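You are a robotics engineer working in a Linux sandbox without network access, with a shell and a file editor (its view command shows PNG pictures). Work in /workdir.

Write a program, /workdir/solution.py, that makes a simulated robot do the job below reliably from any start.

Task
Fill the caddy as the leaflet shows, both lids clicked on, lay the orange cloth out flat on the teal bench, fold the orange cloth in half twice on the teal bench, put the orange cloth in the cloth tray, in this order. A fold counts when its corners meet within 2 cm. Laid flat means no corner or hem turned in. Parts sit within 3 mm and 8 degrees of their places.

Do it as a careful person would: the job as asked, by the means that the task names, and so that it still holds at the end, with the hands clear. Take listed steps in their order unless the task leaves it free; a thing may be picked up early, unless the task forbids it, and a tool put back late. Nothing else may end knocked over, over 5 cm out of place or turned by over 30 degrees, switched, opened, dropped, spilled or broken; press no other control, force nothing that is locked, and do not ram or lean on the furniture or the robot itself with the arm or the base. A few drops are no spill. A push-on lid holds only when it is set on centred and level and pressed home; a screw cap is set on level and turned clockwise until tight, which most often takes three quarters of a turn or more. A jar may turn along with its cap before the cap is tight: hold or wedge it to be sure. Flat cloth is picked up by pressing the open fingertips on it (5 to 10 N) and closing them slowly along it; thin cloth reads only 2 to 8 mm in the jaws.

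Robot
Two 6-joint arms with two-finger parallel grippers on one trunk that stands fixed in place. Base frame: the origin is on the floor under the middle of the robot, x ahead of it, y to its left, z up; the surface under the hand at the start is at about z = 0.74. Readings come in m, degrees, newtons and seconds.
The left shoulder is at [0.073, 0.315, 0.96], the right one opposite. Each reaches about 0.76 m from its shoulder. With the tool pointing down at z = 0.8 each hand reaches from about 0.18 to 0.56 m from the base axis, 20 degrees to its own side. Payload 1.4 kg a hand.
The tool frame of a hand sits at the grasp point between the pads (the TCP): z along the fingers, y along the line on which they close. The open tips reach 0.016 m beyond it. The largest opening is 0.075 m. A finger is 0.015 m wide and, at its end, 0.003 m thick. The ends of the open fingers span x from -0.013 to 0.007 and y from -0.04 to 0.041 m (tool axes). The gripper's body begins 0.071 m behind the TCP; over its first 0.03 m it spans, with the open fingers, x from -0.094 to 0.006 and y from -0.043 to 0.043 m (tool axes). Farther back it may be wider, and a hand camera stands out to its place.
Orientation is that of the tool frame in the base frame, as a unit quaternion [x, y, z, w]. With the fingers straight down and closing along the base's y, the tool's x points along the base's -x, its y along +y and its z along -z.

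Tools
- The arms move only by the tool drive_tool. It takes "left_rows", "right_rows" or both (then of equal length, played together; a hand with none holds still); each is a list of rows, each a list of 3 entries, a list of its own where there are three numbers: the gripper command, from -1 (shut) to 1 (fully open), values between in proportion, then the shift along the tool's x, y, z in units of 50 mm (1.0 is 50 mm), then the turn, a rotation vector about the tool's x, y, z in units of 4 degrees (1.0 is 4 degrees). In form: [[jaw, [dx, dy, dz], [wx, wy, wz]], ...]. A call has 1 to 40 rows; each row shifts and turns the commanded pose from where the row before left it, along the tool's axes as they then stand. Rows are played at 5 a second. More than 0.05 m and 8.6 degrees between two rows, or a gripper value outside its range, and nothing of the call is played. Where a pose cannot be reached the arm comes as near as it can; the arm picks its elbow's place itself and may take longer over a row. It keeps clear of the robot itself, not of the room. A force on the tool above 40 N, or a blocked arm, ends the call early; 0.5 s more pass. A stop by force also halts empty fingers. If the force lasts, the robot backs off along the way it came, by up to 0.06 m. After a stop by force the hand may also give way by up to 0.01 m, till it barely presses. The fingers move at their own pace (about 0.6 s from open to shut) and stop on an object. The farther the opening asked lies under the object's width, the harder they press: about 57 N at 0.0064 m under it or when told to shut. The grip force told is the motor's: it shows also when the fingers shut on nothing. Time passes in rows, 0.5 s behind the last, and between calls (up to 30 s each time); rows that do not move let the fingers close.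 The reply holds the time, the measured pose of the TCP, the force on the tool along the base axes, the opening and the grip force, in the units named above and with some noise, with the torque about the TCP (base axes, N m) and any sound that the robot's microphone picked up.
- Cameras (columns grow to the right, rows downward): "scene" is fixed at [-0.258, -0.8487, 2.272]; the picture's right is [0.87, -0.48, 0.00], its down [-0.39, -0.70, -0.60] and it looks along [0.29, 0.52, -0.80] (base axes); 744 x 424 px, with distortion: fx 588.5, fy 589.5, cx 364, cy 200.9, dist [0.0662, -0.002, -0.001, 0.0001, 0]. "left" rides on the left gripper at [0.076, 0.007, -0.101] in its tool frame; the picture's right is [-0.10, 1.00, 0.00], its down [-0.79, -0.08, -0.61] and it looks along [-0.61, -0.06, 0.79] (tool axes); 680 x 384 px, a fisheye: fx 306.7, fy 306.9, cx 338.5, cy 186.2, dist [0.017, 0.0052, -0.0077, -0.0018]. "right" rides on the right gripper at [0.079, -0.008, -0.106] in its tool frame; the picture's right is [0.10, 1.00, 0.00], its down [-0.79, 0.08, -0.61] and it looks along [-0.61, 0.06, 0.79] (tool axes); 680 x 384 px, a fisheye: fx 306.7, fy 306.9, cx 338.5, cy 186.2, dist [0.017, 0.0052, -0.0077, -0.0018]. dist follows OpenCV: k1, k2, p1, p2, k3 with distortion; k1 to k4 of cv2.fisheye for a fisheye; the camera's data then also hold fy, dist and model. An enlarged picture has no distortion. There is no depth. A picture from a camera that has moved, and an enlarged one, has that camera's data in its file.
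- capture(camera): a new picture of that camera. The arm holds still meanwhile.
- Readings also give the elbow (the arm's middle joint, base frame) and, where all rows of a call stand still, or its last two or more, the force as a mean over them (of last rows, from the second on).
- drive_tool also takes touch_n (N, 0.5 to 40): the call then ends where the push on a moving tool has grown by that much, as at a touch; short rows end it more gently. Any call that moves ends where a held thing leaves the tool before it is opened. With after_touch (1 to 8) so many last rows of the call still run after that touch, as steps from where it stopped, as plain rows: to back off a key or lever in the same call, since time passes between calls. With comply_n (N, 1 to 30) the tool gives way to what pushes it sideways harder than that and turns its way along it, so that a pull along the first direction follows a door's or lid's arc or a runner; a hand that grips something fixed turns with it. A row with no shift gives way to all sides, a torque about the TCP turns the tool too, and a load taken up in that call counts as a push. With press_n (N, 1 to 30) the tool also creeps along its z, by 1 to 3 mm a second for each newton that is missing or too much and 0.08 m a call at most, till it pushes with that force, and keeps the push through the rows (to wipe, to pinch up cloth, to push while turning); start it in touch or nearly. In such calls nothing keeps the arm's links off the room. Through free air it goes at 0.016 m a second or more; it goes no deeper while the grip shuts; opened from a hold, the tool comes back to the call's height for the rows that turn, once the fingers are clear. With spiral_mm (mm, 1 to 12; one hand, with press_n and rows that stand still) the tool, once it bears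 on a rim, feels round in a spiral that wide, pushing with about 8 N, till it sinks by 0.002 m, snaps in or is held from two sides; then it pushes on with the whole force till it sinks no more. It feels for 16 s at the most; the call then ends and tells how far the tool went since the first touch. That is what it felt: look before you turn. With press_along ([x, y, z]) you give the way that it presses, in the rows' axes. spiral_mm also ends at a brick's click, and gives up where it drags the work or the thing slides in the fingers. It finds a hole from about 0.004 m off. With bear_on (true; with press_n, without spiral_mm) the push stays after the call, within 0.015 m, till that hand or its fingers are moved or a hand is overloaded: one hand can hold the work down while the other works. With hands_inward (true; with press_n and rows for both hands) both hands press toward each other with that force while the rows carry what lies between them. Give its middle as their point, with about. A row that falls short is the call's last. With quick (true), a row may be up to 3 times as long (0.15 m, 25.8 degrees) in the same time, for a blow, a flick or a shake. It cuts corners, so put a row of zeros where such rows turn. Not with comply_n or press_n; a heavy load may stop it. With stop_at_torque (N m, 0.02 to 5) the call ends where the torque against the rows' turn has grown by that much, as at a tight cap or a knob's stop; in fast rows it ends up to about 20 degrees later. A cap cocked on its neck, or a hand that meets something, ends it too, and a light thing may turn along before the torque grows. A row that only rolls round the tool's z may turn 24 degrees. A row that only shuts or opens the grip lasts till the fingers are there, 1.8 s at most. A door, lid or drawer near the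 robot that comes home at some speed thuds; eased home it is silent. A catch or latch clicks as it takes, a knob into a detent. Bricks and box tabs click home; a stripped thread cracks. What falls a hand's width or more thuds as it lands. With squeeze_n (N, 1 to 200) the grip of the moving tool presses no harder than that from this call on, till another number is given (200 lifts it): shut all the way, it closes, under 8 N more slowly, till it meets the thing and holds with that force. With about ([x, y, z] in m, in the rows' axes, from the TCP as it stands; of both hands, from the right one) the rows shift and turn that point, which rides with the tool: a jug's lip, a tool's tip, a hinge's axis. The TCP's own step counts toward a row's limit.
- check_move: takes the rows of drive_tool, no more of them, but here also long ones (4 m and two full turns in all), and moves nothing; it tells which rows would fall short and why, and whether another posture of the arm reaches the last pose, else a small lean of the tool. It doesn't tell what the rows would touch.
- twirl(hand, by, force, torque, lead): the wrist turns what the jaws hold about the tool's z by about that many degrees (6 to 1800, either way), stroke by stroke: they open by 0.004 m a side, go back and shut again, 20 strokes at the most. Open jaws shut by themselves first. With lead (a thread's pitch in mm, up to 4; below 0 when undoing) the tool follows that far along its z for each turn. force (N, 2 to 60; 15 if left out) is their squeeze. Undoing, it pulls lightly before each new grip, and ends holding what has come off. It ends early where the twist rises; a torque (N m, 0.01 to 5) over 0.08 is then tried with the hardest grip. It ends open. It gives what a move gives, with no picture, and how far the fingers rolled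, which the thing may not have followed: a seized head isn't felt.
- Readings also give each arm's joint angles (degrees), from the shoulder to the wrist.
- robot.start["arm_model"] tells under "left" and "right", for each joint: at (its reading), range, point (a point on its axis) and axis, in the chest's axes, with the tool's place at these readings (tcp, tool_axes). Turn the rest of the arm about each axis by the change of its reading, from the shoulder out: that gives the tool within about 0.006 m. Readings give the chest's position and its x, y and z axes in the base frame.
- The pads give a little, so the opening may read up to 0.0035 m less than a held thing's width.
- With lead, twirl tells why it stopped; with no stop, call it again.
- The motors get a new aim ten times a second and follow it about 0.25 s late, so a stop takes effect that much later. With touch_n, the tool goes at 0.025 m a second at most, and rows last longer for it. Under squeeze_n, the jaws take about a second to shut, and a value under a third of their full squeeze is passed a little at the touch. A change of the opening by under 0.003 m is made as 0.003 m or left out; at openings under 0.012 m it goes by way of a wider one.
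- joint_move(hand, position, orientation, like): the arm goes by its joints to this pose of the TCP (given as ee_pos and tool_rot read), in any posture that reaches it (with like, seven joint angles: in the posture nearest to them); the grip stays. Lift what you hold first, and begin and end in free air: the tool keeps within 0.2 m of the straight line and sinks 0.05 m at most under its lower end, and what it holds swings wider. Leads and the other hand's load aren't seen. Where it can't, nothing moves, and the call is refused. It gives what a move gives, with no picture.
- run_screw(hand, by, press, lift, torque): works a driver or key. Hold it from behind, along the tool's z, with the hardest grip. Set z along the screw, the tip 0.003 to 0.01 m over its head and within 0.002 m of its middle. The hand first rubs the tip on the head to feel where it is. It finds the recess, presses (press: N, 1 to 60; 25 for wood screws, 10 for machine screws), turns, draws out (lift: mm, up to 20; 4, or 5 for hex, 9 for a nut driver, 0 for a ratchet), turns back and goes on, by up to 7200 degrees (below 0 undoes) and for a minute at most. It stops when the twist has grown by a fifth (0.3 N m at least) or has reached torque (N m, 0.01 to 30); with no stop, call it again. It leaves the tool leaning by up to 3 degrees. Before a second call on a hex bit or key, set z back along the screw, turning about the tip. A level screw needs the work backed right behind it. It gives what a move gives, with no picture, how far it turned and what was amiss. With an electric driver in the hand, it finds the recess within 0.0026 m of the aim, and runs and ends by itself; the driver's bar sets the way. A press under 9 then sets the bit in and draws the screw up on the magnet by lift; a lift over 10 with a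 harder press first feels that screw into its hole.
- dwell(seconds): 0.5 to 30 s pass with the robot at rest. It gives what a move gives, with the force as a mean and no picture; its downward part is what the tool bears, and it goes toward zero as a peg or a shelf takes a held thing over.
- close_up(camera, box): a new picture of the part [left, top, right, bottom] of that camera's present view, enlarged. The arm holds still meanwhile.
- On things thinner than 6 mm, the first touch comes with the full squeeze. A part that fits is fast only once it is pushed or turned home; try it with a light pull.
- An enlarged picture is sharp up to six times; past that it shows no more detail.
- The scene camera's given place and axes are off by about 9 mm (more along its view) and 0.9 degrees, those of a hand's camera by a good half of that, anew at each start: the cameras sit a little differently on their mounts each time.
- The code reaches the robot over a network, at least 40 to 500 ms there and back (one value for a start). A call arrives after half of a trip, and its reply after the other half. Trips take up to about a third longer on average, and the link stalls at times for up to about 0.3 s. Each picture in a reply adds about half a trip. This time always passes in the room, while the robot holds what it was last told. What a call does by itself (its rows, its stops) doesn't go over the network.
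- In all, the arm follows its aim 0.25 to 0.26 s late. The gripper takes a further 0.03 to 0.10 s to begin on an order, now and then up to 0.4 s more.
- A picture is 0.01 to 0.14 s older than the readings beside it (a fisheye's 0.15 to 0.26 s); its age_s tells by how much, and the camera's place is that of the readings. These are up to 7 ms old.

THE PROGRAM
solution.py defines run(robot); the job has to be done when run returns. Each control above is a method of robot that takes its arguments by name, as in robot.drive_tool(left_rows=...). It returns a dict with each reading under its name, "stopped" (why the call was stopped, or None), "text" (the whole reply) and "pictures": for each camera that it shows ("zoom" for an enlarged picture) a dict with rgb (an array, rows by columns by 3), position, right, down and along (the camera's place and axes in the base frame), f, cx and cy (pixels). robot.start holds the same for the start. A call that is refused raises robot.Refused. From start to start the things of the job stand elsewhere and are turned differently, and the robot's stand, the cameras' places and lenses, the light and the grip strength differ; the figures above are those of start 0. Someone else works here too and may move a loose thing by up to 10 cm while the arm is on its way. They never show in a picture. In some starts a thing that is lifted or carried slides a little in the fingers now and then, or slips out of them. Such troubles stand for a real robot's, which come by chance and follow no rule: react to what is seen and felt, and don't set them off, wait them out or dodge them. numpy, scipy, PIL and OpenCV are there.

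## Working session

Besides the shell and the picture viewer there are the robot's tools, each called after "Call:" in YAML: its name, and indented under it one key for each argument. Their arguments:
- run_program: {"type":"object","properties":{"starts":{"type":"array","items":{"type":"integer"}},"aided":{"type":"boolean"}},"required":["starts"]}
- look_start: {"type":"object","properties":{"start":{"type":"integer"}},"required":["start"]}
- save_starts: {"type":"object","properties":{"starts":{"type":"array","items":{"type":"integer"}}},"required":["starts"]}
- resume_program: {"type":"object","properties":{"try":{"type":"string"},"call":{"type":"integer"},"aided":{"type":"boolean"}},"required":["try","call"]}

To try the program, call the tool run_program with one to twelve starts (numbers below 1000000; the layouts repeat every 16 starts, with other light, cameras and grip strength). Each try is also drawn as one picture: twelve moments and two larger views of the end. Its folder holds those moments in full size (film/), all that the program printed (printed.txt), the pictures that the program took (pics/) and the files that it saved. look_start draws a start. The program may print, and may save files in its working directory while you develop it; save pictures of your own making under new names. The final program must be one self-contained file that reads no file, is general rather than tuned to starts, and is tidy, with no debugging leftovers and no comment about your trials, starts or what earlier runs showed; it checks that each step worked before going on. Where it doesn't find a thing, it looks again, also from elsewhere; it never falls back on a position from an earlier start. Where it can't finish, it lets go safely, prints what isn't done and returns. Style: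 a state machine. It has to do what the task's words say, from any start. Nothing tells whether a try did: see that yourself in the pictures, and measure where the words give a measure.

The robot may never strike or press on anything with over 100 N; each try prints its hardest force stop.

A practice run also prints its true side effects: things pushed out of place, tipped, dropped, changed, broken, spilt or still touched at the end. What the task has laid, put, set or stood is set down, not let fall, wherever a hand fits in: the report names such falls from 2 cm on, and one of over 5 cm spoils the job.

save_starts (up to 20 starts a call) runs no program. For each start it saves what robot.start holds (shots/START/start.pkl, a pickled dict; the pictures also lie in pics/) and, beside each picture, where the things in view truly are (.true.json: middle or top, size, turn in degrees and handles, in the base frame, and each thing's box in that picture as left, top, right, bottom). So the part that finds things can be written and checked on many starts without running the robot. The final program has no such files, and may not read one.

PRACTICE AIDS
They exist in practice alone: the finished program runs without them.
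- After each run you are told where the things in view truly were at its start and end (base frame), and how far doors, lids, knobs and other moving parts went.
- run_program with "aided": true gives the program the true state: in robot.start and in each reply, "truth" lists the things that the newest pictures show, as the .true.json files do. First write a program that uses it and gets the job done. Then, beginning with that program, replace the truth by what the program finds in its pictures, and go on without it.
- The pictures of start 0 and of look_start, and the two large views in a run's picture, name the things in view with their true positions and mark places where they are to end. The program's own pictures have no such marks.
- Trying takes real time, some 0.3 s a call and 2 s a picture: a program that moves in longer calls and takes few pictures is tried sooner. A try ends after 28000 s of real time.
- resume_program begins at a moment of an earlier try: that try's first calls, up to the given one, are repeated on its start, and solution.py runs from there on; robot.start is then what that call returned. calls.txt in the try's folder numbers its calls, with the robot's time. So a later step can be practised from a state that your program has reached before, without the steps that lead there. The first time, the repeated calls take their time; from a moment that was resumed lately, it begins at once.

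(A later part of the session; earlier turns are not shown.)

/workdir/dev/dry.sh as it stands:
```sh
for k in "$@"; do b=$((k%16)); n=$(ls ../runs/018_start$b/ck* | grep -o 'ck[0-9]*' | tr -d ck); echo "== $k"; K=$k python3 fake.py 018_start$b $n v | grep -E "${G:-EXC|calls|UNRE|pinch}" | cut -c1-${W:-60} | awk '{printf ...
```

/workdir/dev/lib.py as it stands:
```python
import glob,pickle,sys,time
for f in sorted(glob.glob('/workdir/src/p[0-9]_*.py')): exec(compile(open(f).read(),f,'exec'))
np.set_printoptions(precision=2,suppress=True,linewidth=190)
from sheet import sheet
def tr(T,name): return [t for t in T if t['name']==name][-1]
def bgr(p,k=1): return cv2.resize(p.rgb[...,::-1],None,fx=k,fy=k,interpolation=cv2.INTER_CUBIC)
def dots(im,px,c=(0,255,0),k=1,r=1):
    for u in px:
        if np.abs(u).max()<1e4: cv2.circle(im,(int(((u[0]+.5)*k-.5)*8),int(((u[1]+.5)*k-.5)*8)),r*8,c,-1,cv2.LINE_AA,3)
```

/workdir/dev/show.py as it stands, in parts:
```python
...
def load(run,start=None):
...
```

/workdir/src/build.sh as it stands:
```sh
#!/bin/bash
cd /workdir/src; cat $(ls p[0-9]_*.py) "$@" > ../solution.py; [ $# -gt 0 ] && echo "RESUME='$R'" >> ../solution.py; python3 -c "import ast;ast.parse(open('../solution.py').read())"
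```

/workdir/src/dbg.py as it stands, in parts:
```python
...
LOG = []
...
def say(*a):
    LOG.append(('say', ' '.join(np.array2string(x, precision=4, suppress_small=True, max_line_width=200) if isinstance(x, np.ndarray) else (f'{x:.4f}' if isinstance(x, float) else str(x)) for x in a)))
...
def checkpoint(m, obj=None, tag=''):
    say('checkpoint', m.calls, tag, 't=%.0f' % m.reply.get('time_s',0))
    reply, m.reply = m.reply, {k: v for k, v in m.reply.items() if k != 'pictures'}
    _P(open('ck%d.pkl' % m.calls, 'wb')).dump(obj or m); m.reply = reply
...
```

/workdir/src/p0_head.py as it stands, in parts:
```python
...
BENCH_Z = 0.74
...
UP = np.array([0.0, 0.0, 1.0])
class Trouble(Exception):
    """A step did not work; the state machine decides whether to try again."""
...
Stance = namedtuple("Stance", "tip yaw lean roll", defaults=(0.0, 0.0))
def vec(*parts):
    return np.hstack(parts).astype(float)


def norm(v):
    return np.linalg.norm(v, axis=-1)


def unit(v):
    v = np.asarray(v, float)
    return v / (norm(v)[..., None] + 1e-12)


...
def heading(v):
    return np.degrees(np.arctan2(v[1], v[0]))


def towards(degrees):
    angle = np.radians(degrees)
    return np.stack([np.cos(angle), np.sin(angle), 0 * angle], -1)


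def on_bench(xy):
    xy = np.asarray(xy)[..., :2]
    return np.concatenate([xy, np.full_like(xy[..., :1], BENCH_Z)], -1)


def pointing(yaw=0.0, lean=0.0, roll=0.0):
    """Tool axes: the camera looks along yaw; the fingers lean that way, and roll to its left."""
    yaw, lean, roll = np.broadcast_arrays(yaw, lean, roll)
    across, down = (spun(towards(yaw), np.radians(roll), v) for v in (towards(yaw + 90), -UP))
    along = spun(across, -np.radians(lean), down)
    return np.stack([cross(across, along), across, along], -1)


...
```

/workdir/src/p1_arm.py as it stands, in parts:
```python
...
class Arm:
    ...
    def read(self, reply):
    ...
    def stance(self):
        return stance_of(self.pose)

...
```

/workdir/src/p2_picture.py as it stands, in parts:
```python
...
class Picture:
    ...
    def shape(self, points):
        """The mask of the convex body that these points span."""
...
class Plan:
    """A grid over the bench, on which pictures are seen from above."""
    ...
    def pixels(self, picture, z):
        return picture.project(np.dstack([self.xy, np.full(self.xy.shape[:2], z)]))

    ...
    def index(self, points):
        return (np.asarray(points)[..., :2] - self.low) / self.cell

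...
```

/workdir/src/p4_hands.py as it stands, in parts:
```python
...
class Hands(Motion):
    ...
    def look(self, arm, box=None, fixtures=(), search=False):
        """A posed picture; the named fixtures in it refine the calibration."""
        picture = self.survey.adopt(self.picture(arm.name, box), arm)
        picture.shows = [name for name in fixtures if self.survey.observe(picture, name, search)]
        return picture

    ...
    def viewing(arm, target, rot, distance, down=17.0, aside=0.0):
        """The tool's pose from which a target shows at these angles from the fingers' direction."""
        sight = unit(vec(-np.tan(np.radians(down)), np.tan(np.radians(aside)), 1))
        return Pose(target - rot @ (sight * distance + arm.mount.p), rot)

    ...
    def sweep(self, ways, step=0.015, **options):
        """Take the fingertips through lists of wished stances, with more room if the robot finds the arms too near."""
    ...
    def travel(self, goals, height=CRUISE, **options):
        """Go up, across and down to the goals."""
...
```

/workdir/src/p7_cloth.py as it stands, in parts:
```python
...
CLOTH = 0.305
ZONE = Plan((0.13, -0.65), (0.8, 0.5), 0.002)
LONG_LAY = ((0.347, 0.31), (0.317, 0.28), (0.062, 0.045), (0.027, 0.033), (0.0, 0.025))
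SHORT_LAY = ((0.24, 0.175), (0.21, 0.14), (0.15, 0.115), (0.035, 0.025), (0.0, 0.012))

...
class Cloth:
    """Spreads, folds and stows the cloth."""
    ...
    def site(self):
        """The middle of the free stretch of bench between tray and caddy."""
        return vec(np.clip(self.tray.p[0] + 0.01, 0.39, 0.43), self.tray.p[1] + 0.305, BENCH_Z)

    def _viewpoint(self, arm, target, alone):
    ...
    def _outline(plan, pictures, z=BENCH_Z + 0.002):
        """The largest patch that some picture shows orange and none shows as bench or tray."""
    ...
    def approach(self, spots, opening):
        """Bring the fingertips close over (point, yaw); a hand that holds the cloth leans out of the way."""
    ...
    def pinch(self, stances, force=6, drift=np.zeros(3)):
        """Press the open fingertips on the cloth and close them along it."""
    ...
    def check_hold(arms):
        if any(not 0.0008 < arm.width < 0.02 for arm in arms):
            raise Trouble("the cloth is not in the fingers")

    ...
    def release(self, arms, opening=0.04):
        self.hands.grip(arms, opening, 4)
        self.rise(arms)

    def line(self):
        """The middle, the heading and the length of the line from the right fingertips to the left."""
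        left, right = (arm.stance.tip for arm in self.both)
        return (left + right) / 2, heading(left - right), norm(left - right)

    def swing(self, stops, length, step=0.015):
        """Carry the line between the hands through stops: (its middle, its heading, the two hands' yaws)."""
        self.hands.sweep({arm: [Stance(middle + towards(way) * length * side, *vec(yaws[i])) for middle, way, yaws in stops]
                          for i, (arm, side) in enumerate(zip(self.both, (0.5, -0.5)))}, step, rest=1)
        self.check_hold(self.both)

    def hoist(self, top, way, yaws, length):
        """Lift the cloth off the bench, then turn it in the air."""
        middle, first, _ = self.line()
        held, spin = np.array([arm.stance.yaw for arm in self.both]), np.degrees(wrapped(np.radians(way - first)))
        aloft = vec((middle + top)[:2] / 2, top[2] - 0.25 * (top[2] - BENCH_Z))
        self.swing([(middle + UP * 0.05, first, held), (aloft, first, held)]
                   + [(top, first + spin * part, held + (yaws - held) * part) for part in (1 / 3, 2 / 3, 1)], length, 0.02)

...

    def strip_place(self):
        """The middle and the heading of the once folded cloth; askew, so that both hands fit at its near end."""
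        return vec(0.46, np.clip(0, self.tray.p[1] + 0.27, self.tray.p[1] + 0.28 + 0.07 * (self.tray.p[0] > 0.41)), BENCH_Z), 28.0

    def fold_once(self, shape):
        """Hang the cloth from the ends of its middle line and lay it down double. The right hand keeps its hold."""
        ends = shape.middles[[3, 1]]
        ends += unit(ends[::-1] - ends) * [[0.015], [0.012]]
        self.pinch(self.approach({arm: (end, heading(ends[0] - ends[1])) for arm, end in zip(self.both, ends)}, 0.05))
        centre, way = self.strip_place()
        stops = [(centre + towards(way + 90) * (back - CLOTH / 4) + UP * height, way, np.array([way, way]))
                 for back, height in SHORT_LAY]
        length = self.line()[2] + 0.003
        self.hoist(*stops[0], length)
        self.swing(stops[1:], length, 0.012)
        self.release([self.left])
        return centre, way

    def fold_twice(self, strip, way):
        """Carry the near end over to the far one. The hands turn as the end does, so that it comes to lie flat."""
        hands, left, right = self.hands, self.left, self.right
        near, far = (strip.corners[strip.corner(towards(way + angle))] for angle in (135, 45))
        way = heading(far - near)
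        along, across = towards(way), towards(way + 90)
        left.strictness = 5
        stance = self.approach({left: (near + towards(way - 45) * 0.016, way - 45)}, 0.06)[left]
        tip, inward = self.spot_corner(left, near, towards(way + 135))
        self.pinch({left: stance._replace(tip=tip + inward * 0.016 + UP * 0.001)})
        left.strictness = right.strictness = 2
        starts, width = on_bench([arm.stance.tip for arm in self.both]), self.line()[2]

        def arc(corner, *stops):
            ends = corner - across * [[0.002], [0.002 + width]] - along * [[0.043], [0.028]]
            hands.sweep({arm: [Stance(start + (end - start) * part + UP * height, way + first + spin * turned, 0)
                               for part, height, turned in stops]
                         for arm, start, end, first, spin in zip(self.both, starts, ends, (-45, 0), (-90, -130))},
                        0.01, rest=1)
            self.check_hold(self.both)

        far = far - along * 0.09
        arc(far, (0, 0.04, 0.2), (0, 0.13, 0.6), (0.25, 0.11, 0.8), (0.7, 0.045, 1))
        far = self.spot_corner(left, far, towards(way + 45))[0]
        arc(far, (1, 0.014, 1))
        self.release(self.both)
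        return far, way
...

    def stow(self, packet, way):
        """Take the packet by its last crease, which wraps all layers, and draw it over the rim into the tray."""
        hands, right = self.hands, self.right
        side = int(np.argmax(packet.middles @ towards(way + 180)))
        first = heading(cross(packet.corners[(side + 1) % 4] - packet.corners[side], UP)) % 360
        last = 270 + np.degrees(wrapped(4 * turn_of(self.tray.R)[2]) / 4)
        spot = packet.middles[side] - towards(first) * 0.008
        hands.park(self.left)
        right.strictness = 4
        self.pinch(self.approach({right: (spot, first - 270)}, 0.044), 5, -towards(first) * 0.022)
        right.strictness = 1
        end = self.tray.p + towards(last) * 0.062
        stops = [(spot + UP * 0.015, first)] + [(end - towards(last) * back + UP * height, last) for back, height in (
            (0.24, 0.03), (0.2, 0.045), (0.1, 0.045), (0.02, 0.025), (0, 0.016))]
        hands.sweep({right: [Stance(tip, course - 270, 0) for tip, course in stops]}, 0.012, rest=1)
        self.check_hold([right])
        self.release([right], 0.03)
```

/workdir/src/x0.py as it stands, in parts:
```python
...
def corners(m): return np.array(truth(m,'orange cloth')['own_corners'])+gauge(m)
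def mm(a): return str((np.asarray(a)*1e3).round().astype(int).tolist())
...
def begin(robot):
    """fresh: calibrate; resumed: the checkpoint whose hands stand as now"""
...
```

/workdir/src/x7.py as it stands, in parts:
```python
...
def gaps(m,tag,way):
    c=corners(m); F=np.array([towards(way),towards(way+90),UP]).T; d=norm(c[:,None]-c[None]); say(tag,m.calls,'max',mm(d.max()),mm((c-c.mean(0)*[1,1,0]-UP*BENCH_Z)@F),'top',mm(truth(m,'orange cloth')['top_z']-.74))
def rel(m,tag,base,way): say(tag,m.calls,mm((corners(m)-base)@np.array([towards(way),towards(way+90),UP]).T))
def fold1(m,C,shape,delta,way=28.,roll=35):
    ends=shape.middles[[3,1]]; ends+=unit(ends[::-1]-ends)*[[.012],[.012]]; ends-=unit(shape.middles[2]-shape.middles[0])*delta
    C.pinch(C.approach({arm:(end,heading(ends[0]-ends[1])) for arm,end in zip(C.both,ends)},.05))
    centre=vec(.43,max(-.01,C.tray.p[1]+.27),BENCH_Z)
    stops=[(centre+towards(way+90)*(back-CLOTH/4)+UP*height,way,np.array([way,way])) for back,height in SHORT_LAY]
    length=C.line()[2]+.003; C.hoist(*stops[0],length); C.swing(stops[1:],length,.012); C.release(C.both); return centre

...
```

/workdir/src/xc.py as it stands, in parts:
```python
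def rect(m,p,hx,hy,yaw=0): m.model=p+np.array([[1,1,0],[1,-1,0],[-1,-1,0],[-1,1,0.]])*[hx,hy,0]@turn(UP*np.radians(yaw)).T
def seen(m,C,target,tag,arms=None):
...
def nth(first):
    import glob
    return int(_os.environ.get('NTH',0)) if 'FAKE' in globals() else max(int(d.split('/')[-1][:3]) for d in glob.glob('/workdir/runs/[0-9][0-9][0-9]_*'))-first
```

View /workdir/v/a.png

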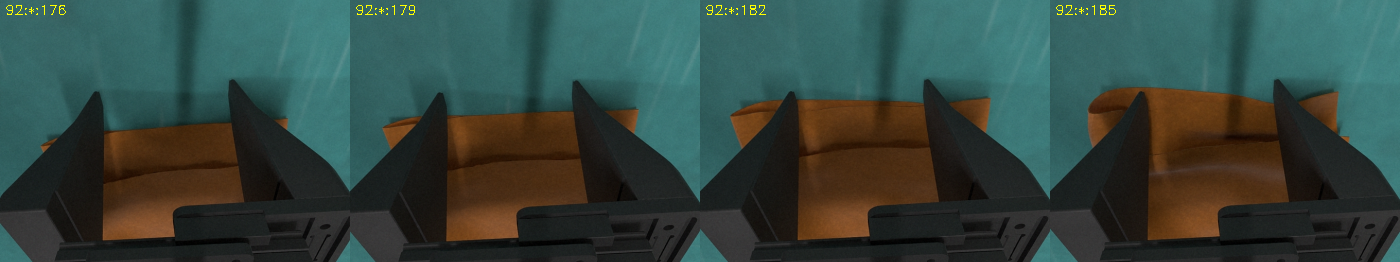

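```bash
cd /workdir/src; cp x7.py old7f.txt; python3 - <<'EOF'
s=open('x7.py').read()
a=s.index('def fold1(')
s=s[:a]+'''def fold1(m,C,shape,delta):
    ends=shape.middles[[3,1]]; ends+=unit(ends[::-1]-ends)*[[.012],[.012]]; ends-=unit(shape.middles[2]-shape.middles[0])*delta; hd=heading(ends[0]-ends[1])
    m.left.strictness=m.right.strictness=4
    C.pinch(C.approach({m.left:(ends[0],hd-180),m.right:(ends[1],hd-180)},.05))
    centre=vec(.41,C.site[1],BENCH_Z); way=90
    stops=[(centre+vec(back-CLOTH/4,0,height),way,np.array([-90,-90])) for back,height in SHORT_LAY]
    length=C.line()[2]+.003; C.hoist(*stops[0],length); C.swing(stops[1:],length,.012); m.crease=C.line(); C.release([m.left]); return centre

def fan(m,C,path):
    L,R=C.both; mid,hd,ln=m.crease; mid=on_bench(mid); R.strictness=3
    m.travel({L:m.viewing(L,mid+vec(.07,.03,0),pointing(-80,25),.36,24)},.88,jaws=0.,rest=1)
    for leg in path:
        m.sweep({R:[Stance(mid+towards(hd-180+f)*np.sqrt((ln/2+dr)**2-h**2)+UP*h,hd-180+f) for f,h,dr in leg]},.01,rest=1); m.look(L); rel(m,'fan %d'%leg[-1][0],mid,0)
    C.release([R]); R.strictness=L.strictness=1; m.way=0.; return mid+vec(.076,.076,0)
def work(robot):
    m=begin(robot); C=Cloth(m); k=nth(93)
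    if 'FAKE' in globals(): m.maps={}; rect(m,C.site,.152,.152); m.flat=seen(m,C,C.site,'x'); m.truth={'orange cloth':{'own_corners':m.model,'top_z':0},'cleaning caddy':{'centre':[0,0]},'cloth tray':{'centre':[0,0]}}
    if not hasattr(m,'strip'): c=fold1(m,C,m.flat,.002); rect(m,c,.076,.152); m.strip=seen(m,C,c,'fold1',[m.left]); rel(m,'strip',on_bench(m.crease[0]),0); checkpoint(m,tag='strip')
    c=fan(m,C,[[(0,.06,0),(25,.075,0),(50,.065,0)],[(70,.05,0),(90,.04,0)],[(112,.035,0),(135,.035,0)],[(157,.03,0),(180,.03,0)],[(195,.03,0)],[(180,.02,0)]])
    rect(m,c,.076,.076,m.way); m.packet=seen(m,C,c,'fold2'); gaps(m,'free',m.way); checkpoint(m,tag='packet')
'''
open('x7.py','w').write(s)
EOF
R=069_start0/ck124 ./build.sh dbg.py x0.py xc.py x7.py; cd ../dev; for xy in .49,.1 .54,0; do XY=$xy NTH=0 G="EXC|UNR|calls|pinch |drop" W=170 bash dry.sh 0; done
```

```text
== 0
calls 45 t 92 |   pinch 43 l -90/-1/-1 w2.0 [-6, 3, -12] r -90/2/-2 w2.0 [-9, -7, -12] |   drop 46 l -90/0/0 w2.0 [334, 151, 753] |   drop 66 r 84/44/-0 w2.0 [335, 151, 761] | 
== 0
calls 46 t 94 |   pinch 43 l -90/-1/-1 w2.0 [-6, 5, -17] r -90/1/-2 w2.0 [-9, -4, -13] |   drop 46 l -90/0/0 w2.0 [334, 50, 753] |   drop 67 r 84/44/0 w2.0 [334, 50, 760] | 
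```

Call:
resume_program:
  try: "069_start0"
  call: 124
  aided: true

```text
start 0: the program ran to its end; ended at 353 s after 41 calls; force stops 0; side effects: none; picture: runs/093_start0/film.png
truly, at the start (base frame, m): blue pump dispenser middle [0.301, 0.291, 0.777], turned 115.0 degrees; white swab tube middle [0.367, 0.352, 0.779], turned 116.0 degrees; yellow cleaner dropper middle [0.385, 0.423, 0.785], turned -160.0 degrees; red dust blower middle [0.371, 0.285, 0.79], turned 88.0 degrees; steel dispenser lid middle [0.235, 0.328, 0.747], turned -95.0 degrees; green tube lid middle [0.36, 0.19, 0.747], turned -172.0 degrees; orange cloth middle [0.378, -0.047, 0.756], its own corners [[0.403, -0.012, 0.741], [0.451, -0.062, 0.741], [0.28, -0.117, 0.741], [0.263, 0.033, 0.743]], 31% lying open; teal bench top [0.49, 0.1, 0.74], turned -90.0 degrees; cloth tray top [0.385, -0.3, 0.744], turned -90.0 degrees; cleaning caddy middle [0.485, 0.36, 0.753], turned -90.0 degrees; cloth tray middle [0.385, -0.3, 0.752], turned -90.0 degrees
truly, at the end (base frame, m): blue pump dispenser middle [0.301, 0.291, 0.777], turned 115.0 degrees; white swab tube middle [0.367, 0.352, 0.779], turned 116.0 degrees; yellow cleaner dropper middle [0.385, 0.423, 0.785], turned -160.0 degrees; red dust blower middle [0.371, 0.285, 0.79], turned 88.0 degrees; steel dispenser lid middle [0.235, 0.328, 0.747], turned -95.0 degrees; green tube lid middle [0.361, 0.197, 0.747], turned -162.0 degrees; orange cloth middle [0.381, 0.099, 0.744], its own corners [[0.469, 0.162, 0.743], [0.403, 0.194, 0.75], [0.425, 0.199, 0.748], [0.47, 0.161, 0.741]], 29% lying open; teal bench top [0.49, 0.1, 0.74], turned -90.0 degrees; cloth tray top [0.385, -0.3, 0.744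], turned -90.0 degrees; cleaning caddy middle [0.485, 0.36, 0.753], turned -90.0 degrees; cloth tray middle [0.385, -0.3, 0.752], turned -90.0 degrees; leaflet middle [0.657, 0.419, 0.873], turned -84.0 degrees
```

```bash
cd /workdir; cat runs/093_start0/say.txt; ls runs/093_start0/pics | grep png | tr '\n' ' '
```

```text
  pinch 133 l -89/0/0 w2.0 [2, -1, -1] r -89/0/0 w1.9 [2, -1, -2]
  drop 136 l -90/1/0 w2.0 [334, 146, 753]
fold1 143 open 0.49 top 29 A0.47 U0.579 len [306, 131, 311, 160] span [153, 164, 162, 171] gaps [4, 7]
strip 143 [[141, 155, 3], [131, -155, 1], [128, -161, 1], [138, 157, 1]]
checkpoint 143 strip t=0
fan 50 146 [[141, 155, 3], [119, -155, 1], [117, -160, 1], [138, 157, 1]]
fan 90 148 [[141, 155, 3], [157, -111, 7], [162, -124, 10], [138, 157, 1]]
fan 135 150 [[141, 155, 4], [196, 31, 8], [206, 23, 9], [138, 157, 1]]
fan 180 152 [[136, 159, 1], [117, 164, 12], [132, 165, 10], [138, 157, 1]]
fan 195 154 [[136, 158, 3], [69, 191, 7], [84, 195, 4], [138, 157, 1]]
fan 180 156 [[137, 158, 3], [71, 190, 10], [93, 195, 8], [138, 157, 1]]
  drop 156 r 91/44/-0 w1.9 [334, 146, 764]
fold2 165 open 0.29 top 19 A0.29 U0.723 len [152, 177, 177, 164] span [114, 107, 114, 103] gaps [74, 75]
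free 165 max 75 [[27, -17, 3], [-39, 15, 10], [-17, 20, 8], [28, -18, 1]] top 19
checkpoint 165 packet t=0
153_right.png 173_left.png 175_left.png 178_left.png 181_left.png 183_left.png 185_left.png 187_left.png 190_left.png 195_left.png 196_right.png 198_left.png 199_right.png 
```

```bash
cd /workdir; cat > dev/tv.py <<'EOF'
from show import *
import sys
"""tv.py RUN:START cx,cy half px cols calls... : pictures seen from above, true corners marked"""
r,s=sys.argv[1].split(':'); LOG,calls,P=load(int(r),s); c=np.array(eval(sys.argv[2])); h=float(sys.argv[3]); W=int(sys.argv[4]); k=int(sys.argv[5]); ims=[]
for n in list(map(int,sys.argv[6:])) or list(P):
    p=P[n]; pl=Plan(c-h,c+h,2*h/W); im=np.uint8(p.read(p.rgb,pl.pixels(p,.745)))[...,::-1][::-1,::-1][:W,:W].copy(); cv2.putText(im,str(n),(3,12),0,.42,(0,255,255),1); ims.append(im)
ims+=[ims[0]*0]*(-len(ims)%k); cv2.imwrite('/workdir/v/a.png',np.vstack([np.hstack(ims[i:i+k]) for i in range(0,len(ims),k)]))
EOF
cd dev; python3 tv.py 93:0 .41,.03 .21 330 4 143 146 148 150 152 154 156 164
```

```text
(no output)
```

View /workdir/v/a.png

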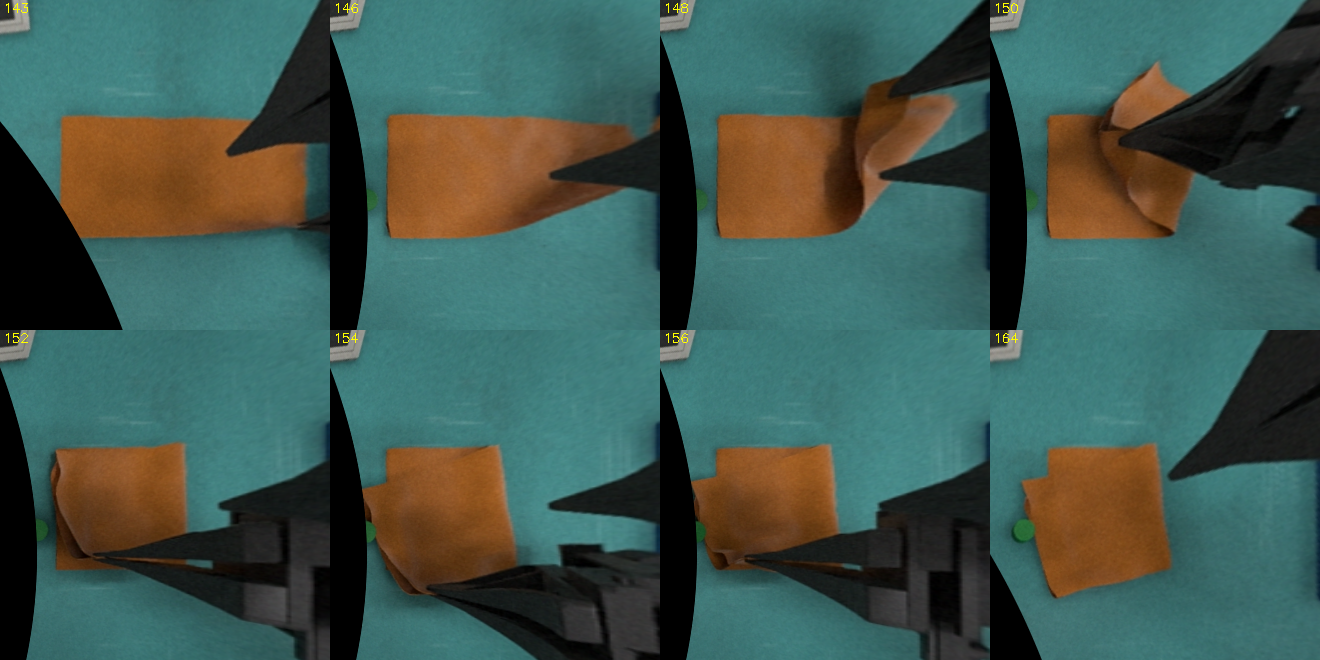

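```bash
cd /workdir/src; cp p7_cloth.py old7g.txt; python3 - <<'EOF'
s=open('p7_cloth.py').read()
a=s.index('    def strip_place('); b=s.index('    def stow(')
s=s[:a]+'''    def fold_once(self, shape):
        """Hang the cloth from the ends of its middle line and lay it down double. The right hand keeps its hold."""
        ends = shape.middles[[3, 1]] - unit(shape.middles[2] - shape.middles[0]) * DELTA
        ends += unit(ends[::-1] - ends) * 0.012
        self.left.strictness = self.right.strictness = 4
        self.pinch(self.approach({arm: (end, heading(ends[1] - ends[0])) for arm, end in zip(self.both, ends)}, 0.05))
        stops = [(self.site + vec(back - CLOTH / 4, 0, height), 90, [[-90, 0, roll * ROLL1]] * 2) for back, height, roll in SHORT_LAY]
        length = self.line()[2] + 0.003
        self.hoist(stops[0][0], 90, np.array([-90, -90]), length)
        self.swing(stops[1:], length, 0.012)
        middle, _, length = self.line()
        self.release([self.left])
        return on_bench(middle), length / 2

    def fan(self, pivot, radius, *stops):
        """Swing the held end of the crease round the crease's middle, through stops: (bearing, height, roll)."""
        self.hands.sweep({self.right: [Stance(pivot + towards(way) * np.sqrt(radius ** 2 - height ** 2) + UP * height, way, 0, roll)
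                                       for way, height, roll in stops]}, 0.01, rest=1)
        self.check_hold([self.right])

    def fold_twice(self, pivot, radius):
        """Turn the right half over like a fan, until its free corner comes to lie on that of the left half."""
        hands, left = self.hands, self.left
        near = pivot + vec(CLOTH / 2, CLOTH / 2, 0)
        plan = Plan(near[:2] - [0.07, 0.13], near[:2] + [0.1, 0.06], 0.001)
        hands.travel({left: self._viewpoint(left, near - vec(0, 0.03, 0), True)}, 0.88, jaws=0.0, rest=1)
        under = on_bench(self._outline(plan, [hands.look(left)]))
        target = under[np.argsort(under @ towards(45))[-3:]].mean(0)
        self.right.strictness = 3
        way, radius = 60.0, radius - 0.005
        self.fan(pivot, radius, (-90, 0.06, 0), (-65, 0.075, 0), (-40, 0.065, 0), (-20, 0.05, 0), (0, 0.04, 0), (20, 0.035, -ROLL2 / 2),
                 (40, 0.03, -ROLL2), (way, HEIGHT, -ROLL2))
        for short in (9, 0):
            outline = on_bench(self._outline(plan, [hands.look(left)], BENCH_Z + 0.007))
            beyond = outline[norm(outline[:, None] - under).min(1) > 0.006]
            if len(beyond) < 10:
                raise Trouble("the upper half of the cloth has not turned over")
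            corner = beyond[np.argsort(beyond @ towards(way - 42))[-3:]].mean(0)
            more = np.clip((norm(target - pivot) - norm(corner - pivot)) * 1.4, -0.005, 0.015)
            turned = heading(target - pivot) - heading(corner + towards(way) * more - pivot) - short
            DEBUG(self, pivot, target, corner, way, more, turned)
            way, radius = way + max(turned, 0), radius + more
            self.fan(pivot, radius, (way, HEIGHT, -ROLL2))
        DEBUG(self, pivot, target, corner, way, more, turned)
        self.release([self.right])
        self.left.strictness = self.right.strictness = 1
        return (pivot + target) / 2

'''+s[b:]
s=s.replace("SHORT_LAY = ((0.24, 0.175), (0.21, 0.14), (0.15, 0.115), (0.035, 0.025), (0.0, 0.012))","SHORT_LAY = ((0.24, 0.175, 0), (0.21, 0.14, 0), (0.15, 0.115, 0.3), (0.035, 0.025, 1), (0.0, 0.012, 1))")
open('p7_cloth.py','w').write(s)
s=open('x7.py').read()
a=s.index('def fold1(')
s=s[:a]+'''def DEBUG(C,pivot,target,corner,way,more,turned):
    m=C.hands; m.look(m.left) if 0 else 0; say('  fan way %.0f more %.0f turned %.1f seen'%(way,more*1e3,turned),mm((corner-target)[:2]),'true',mm(corners(m)-target),'%.0f/%.0f/%.0f'%m.right.stance[1:])
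if 'FAKE' in globals():
    _o=Cloth._outline
    def _fo(plan,pictures,z=0):
        if plan is ZONE: return _o(plan,pictures)
        c=plan.low+[.07,.13]+(vec(.03,-.05) if z else -vec(.01,0)); return np.vstack([np.linspace(c,c-[.1,0],50),np.linspace(c,c-[0,.1],50)])
    Cloth._outline=staticmethod(_fo)
def work(robot):
    global DELTA,ROLL1,ROLL2,HEIGHT
    m=begin(robot); C=Cloth(m); k=nth(94); DELTA,ROLL1,ROLL2,HEIGHT=[(.002,35,35,.022),(.005,0,35,.03),(.005,35,0,.022)][k]
    if 'FAKE' in globals(): m.maps={}; rect(m,C.site,.152,.152); m.flat=seen(m,C,C.site,'x'); m.truth={'orange cloth':{'own_corners':m.model,'top_z':0},'cleaning caddy':{'centre':[0,0]},'cloth tray':{'centre':[0,0]}}
    if not hasattr(m,'crease'): m.crease=C.fold_once(m.flat); m.look(m.left); rel(m,'strip',m.crease[0],0); checkpoint(m,tag='strip')
    c=C.fold_twice(*m.crease); m.way=0
    rect(m,c,.076,.076,m.way); m.packet=seen(m,C,c,'fold2'); gaps(m,'free',m.way); checkpoint(m,tag='packet')
'''
open('x7.py','w').write(s)
EOF
R=069_start0/ck124 ./build.sh dbg.py x0.py xc.py x7.py; cd ../dev; for xy in .49,.1 .54,0 .44,.1 .54,.2; do XY=$xy NTH=0 G="EXC|UNR|calls|pinch |drop" W=170 bash dry.sh 0; done
```

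```text
== 0
calls 38 t 92 |   pinch 43 l -90/-1/-1 w2.0 [-6, 3, -12] r -90/2/-2 w2.0 [-9, -7, -12] |   drop 46 l -84/-12/35 w2.0 [319, 150, 752] |   drop 59 r 87/0/-35 w2.0 [327, 142, 762] | 
== 0
calls 38 t 92 |   pinch 43 l -90/-1/-1 w2.0 [-6, 5, -17] r -90/1/-2 w2.0 [-9, -4, -13] |   drop 46 l -90/0/35 w2.0 [354, 50, 753] |   drop 59 r 87/0/-35 w2.0 [362, 42, 762] | 
== 0
calls 38 t 92 |   pinch 43 l -90/-1/-1 w2.0 [-6, 3, -11] r -90/2/-2 w2.0 [-9, -7, -12] |   drop 46 l -84/-20/35 w2.0 [315, 150, 752] |   drop 59 r 87/0/-35 w2.0 [322, 141, 762] | 
== 0
calls 40 t 108 |   pinch 43 l -90/-0/-2 w2.0 [-9, 2, -11] r -84/-3/-3 w2.0 [-12, -7, -18] |   drop 48 l -90/0/35 w2.0 [354, 251, 752] |   drop 61 r 87/24/-35 w2.0 [362, 242, 763] | 
```

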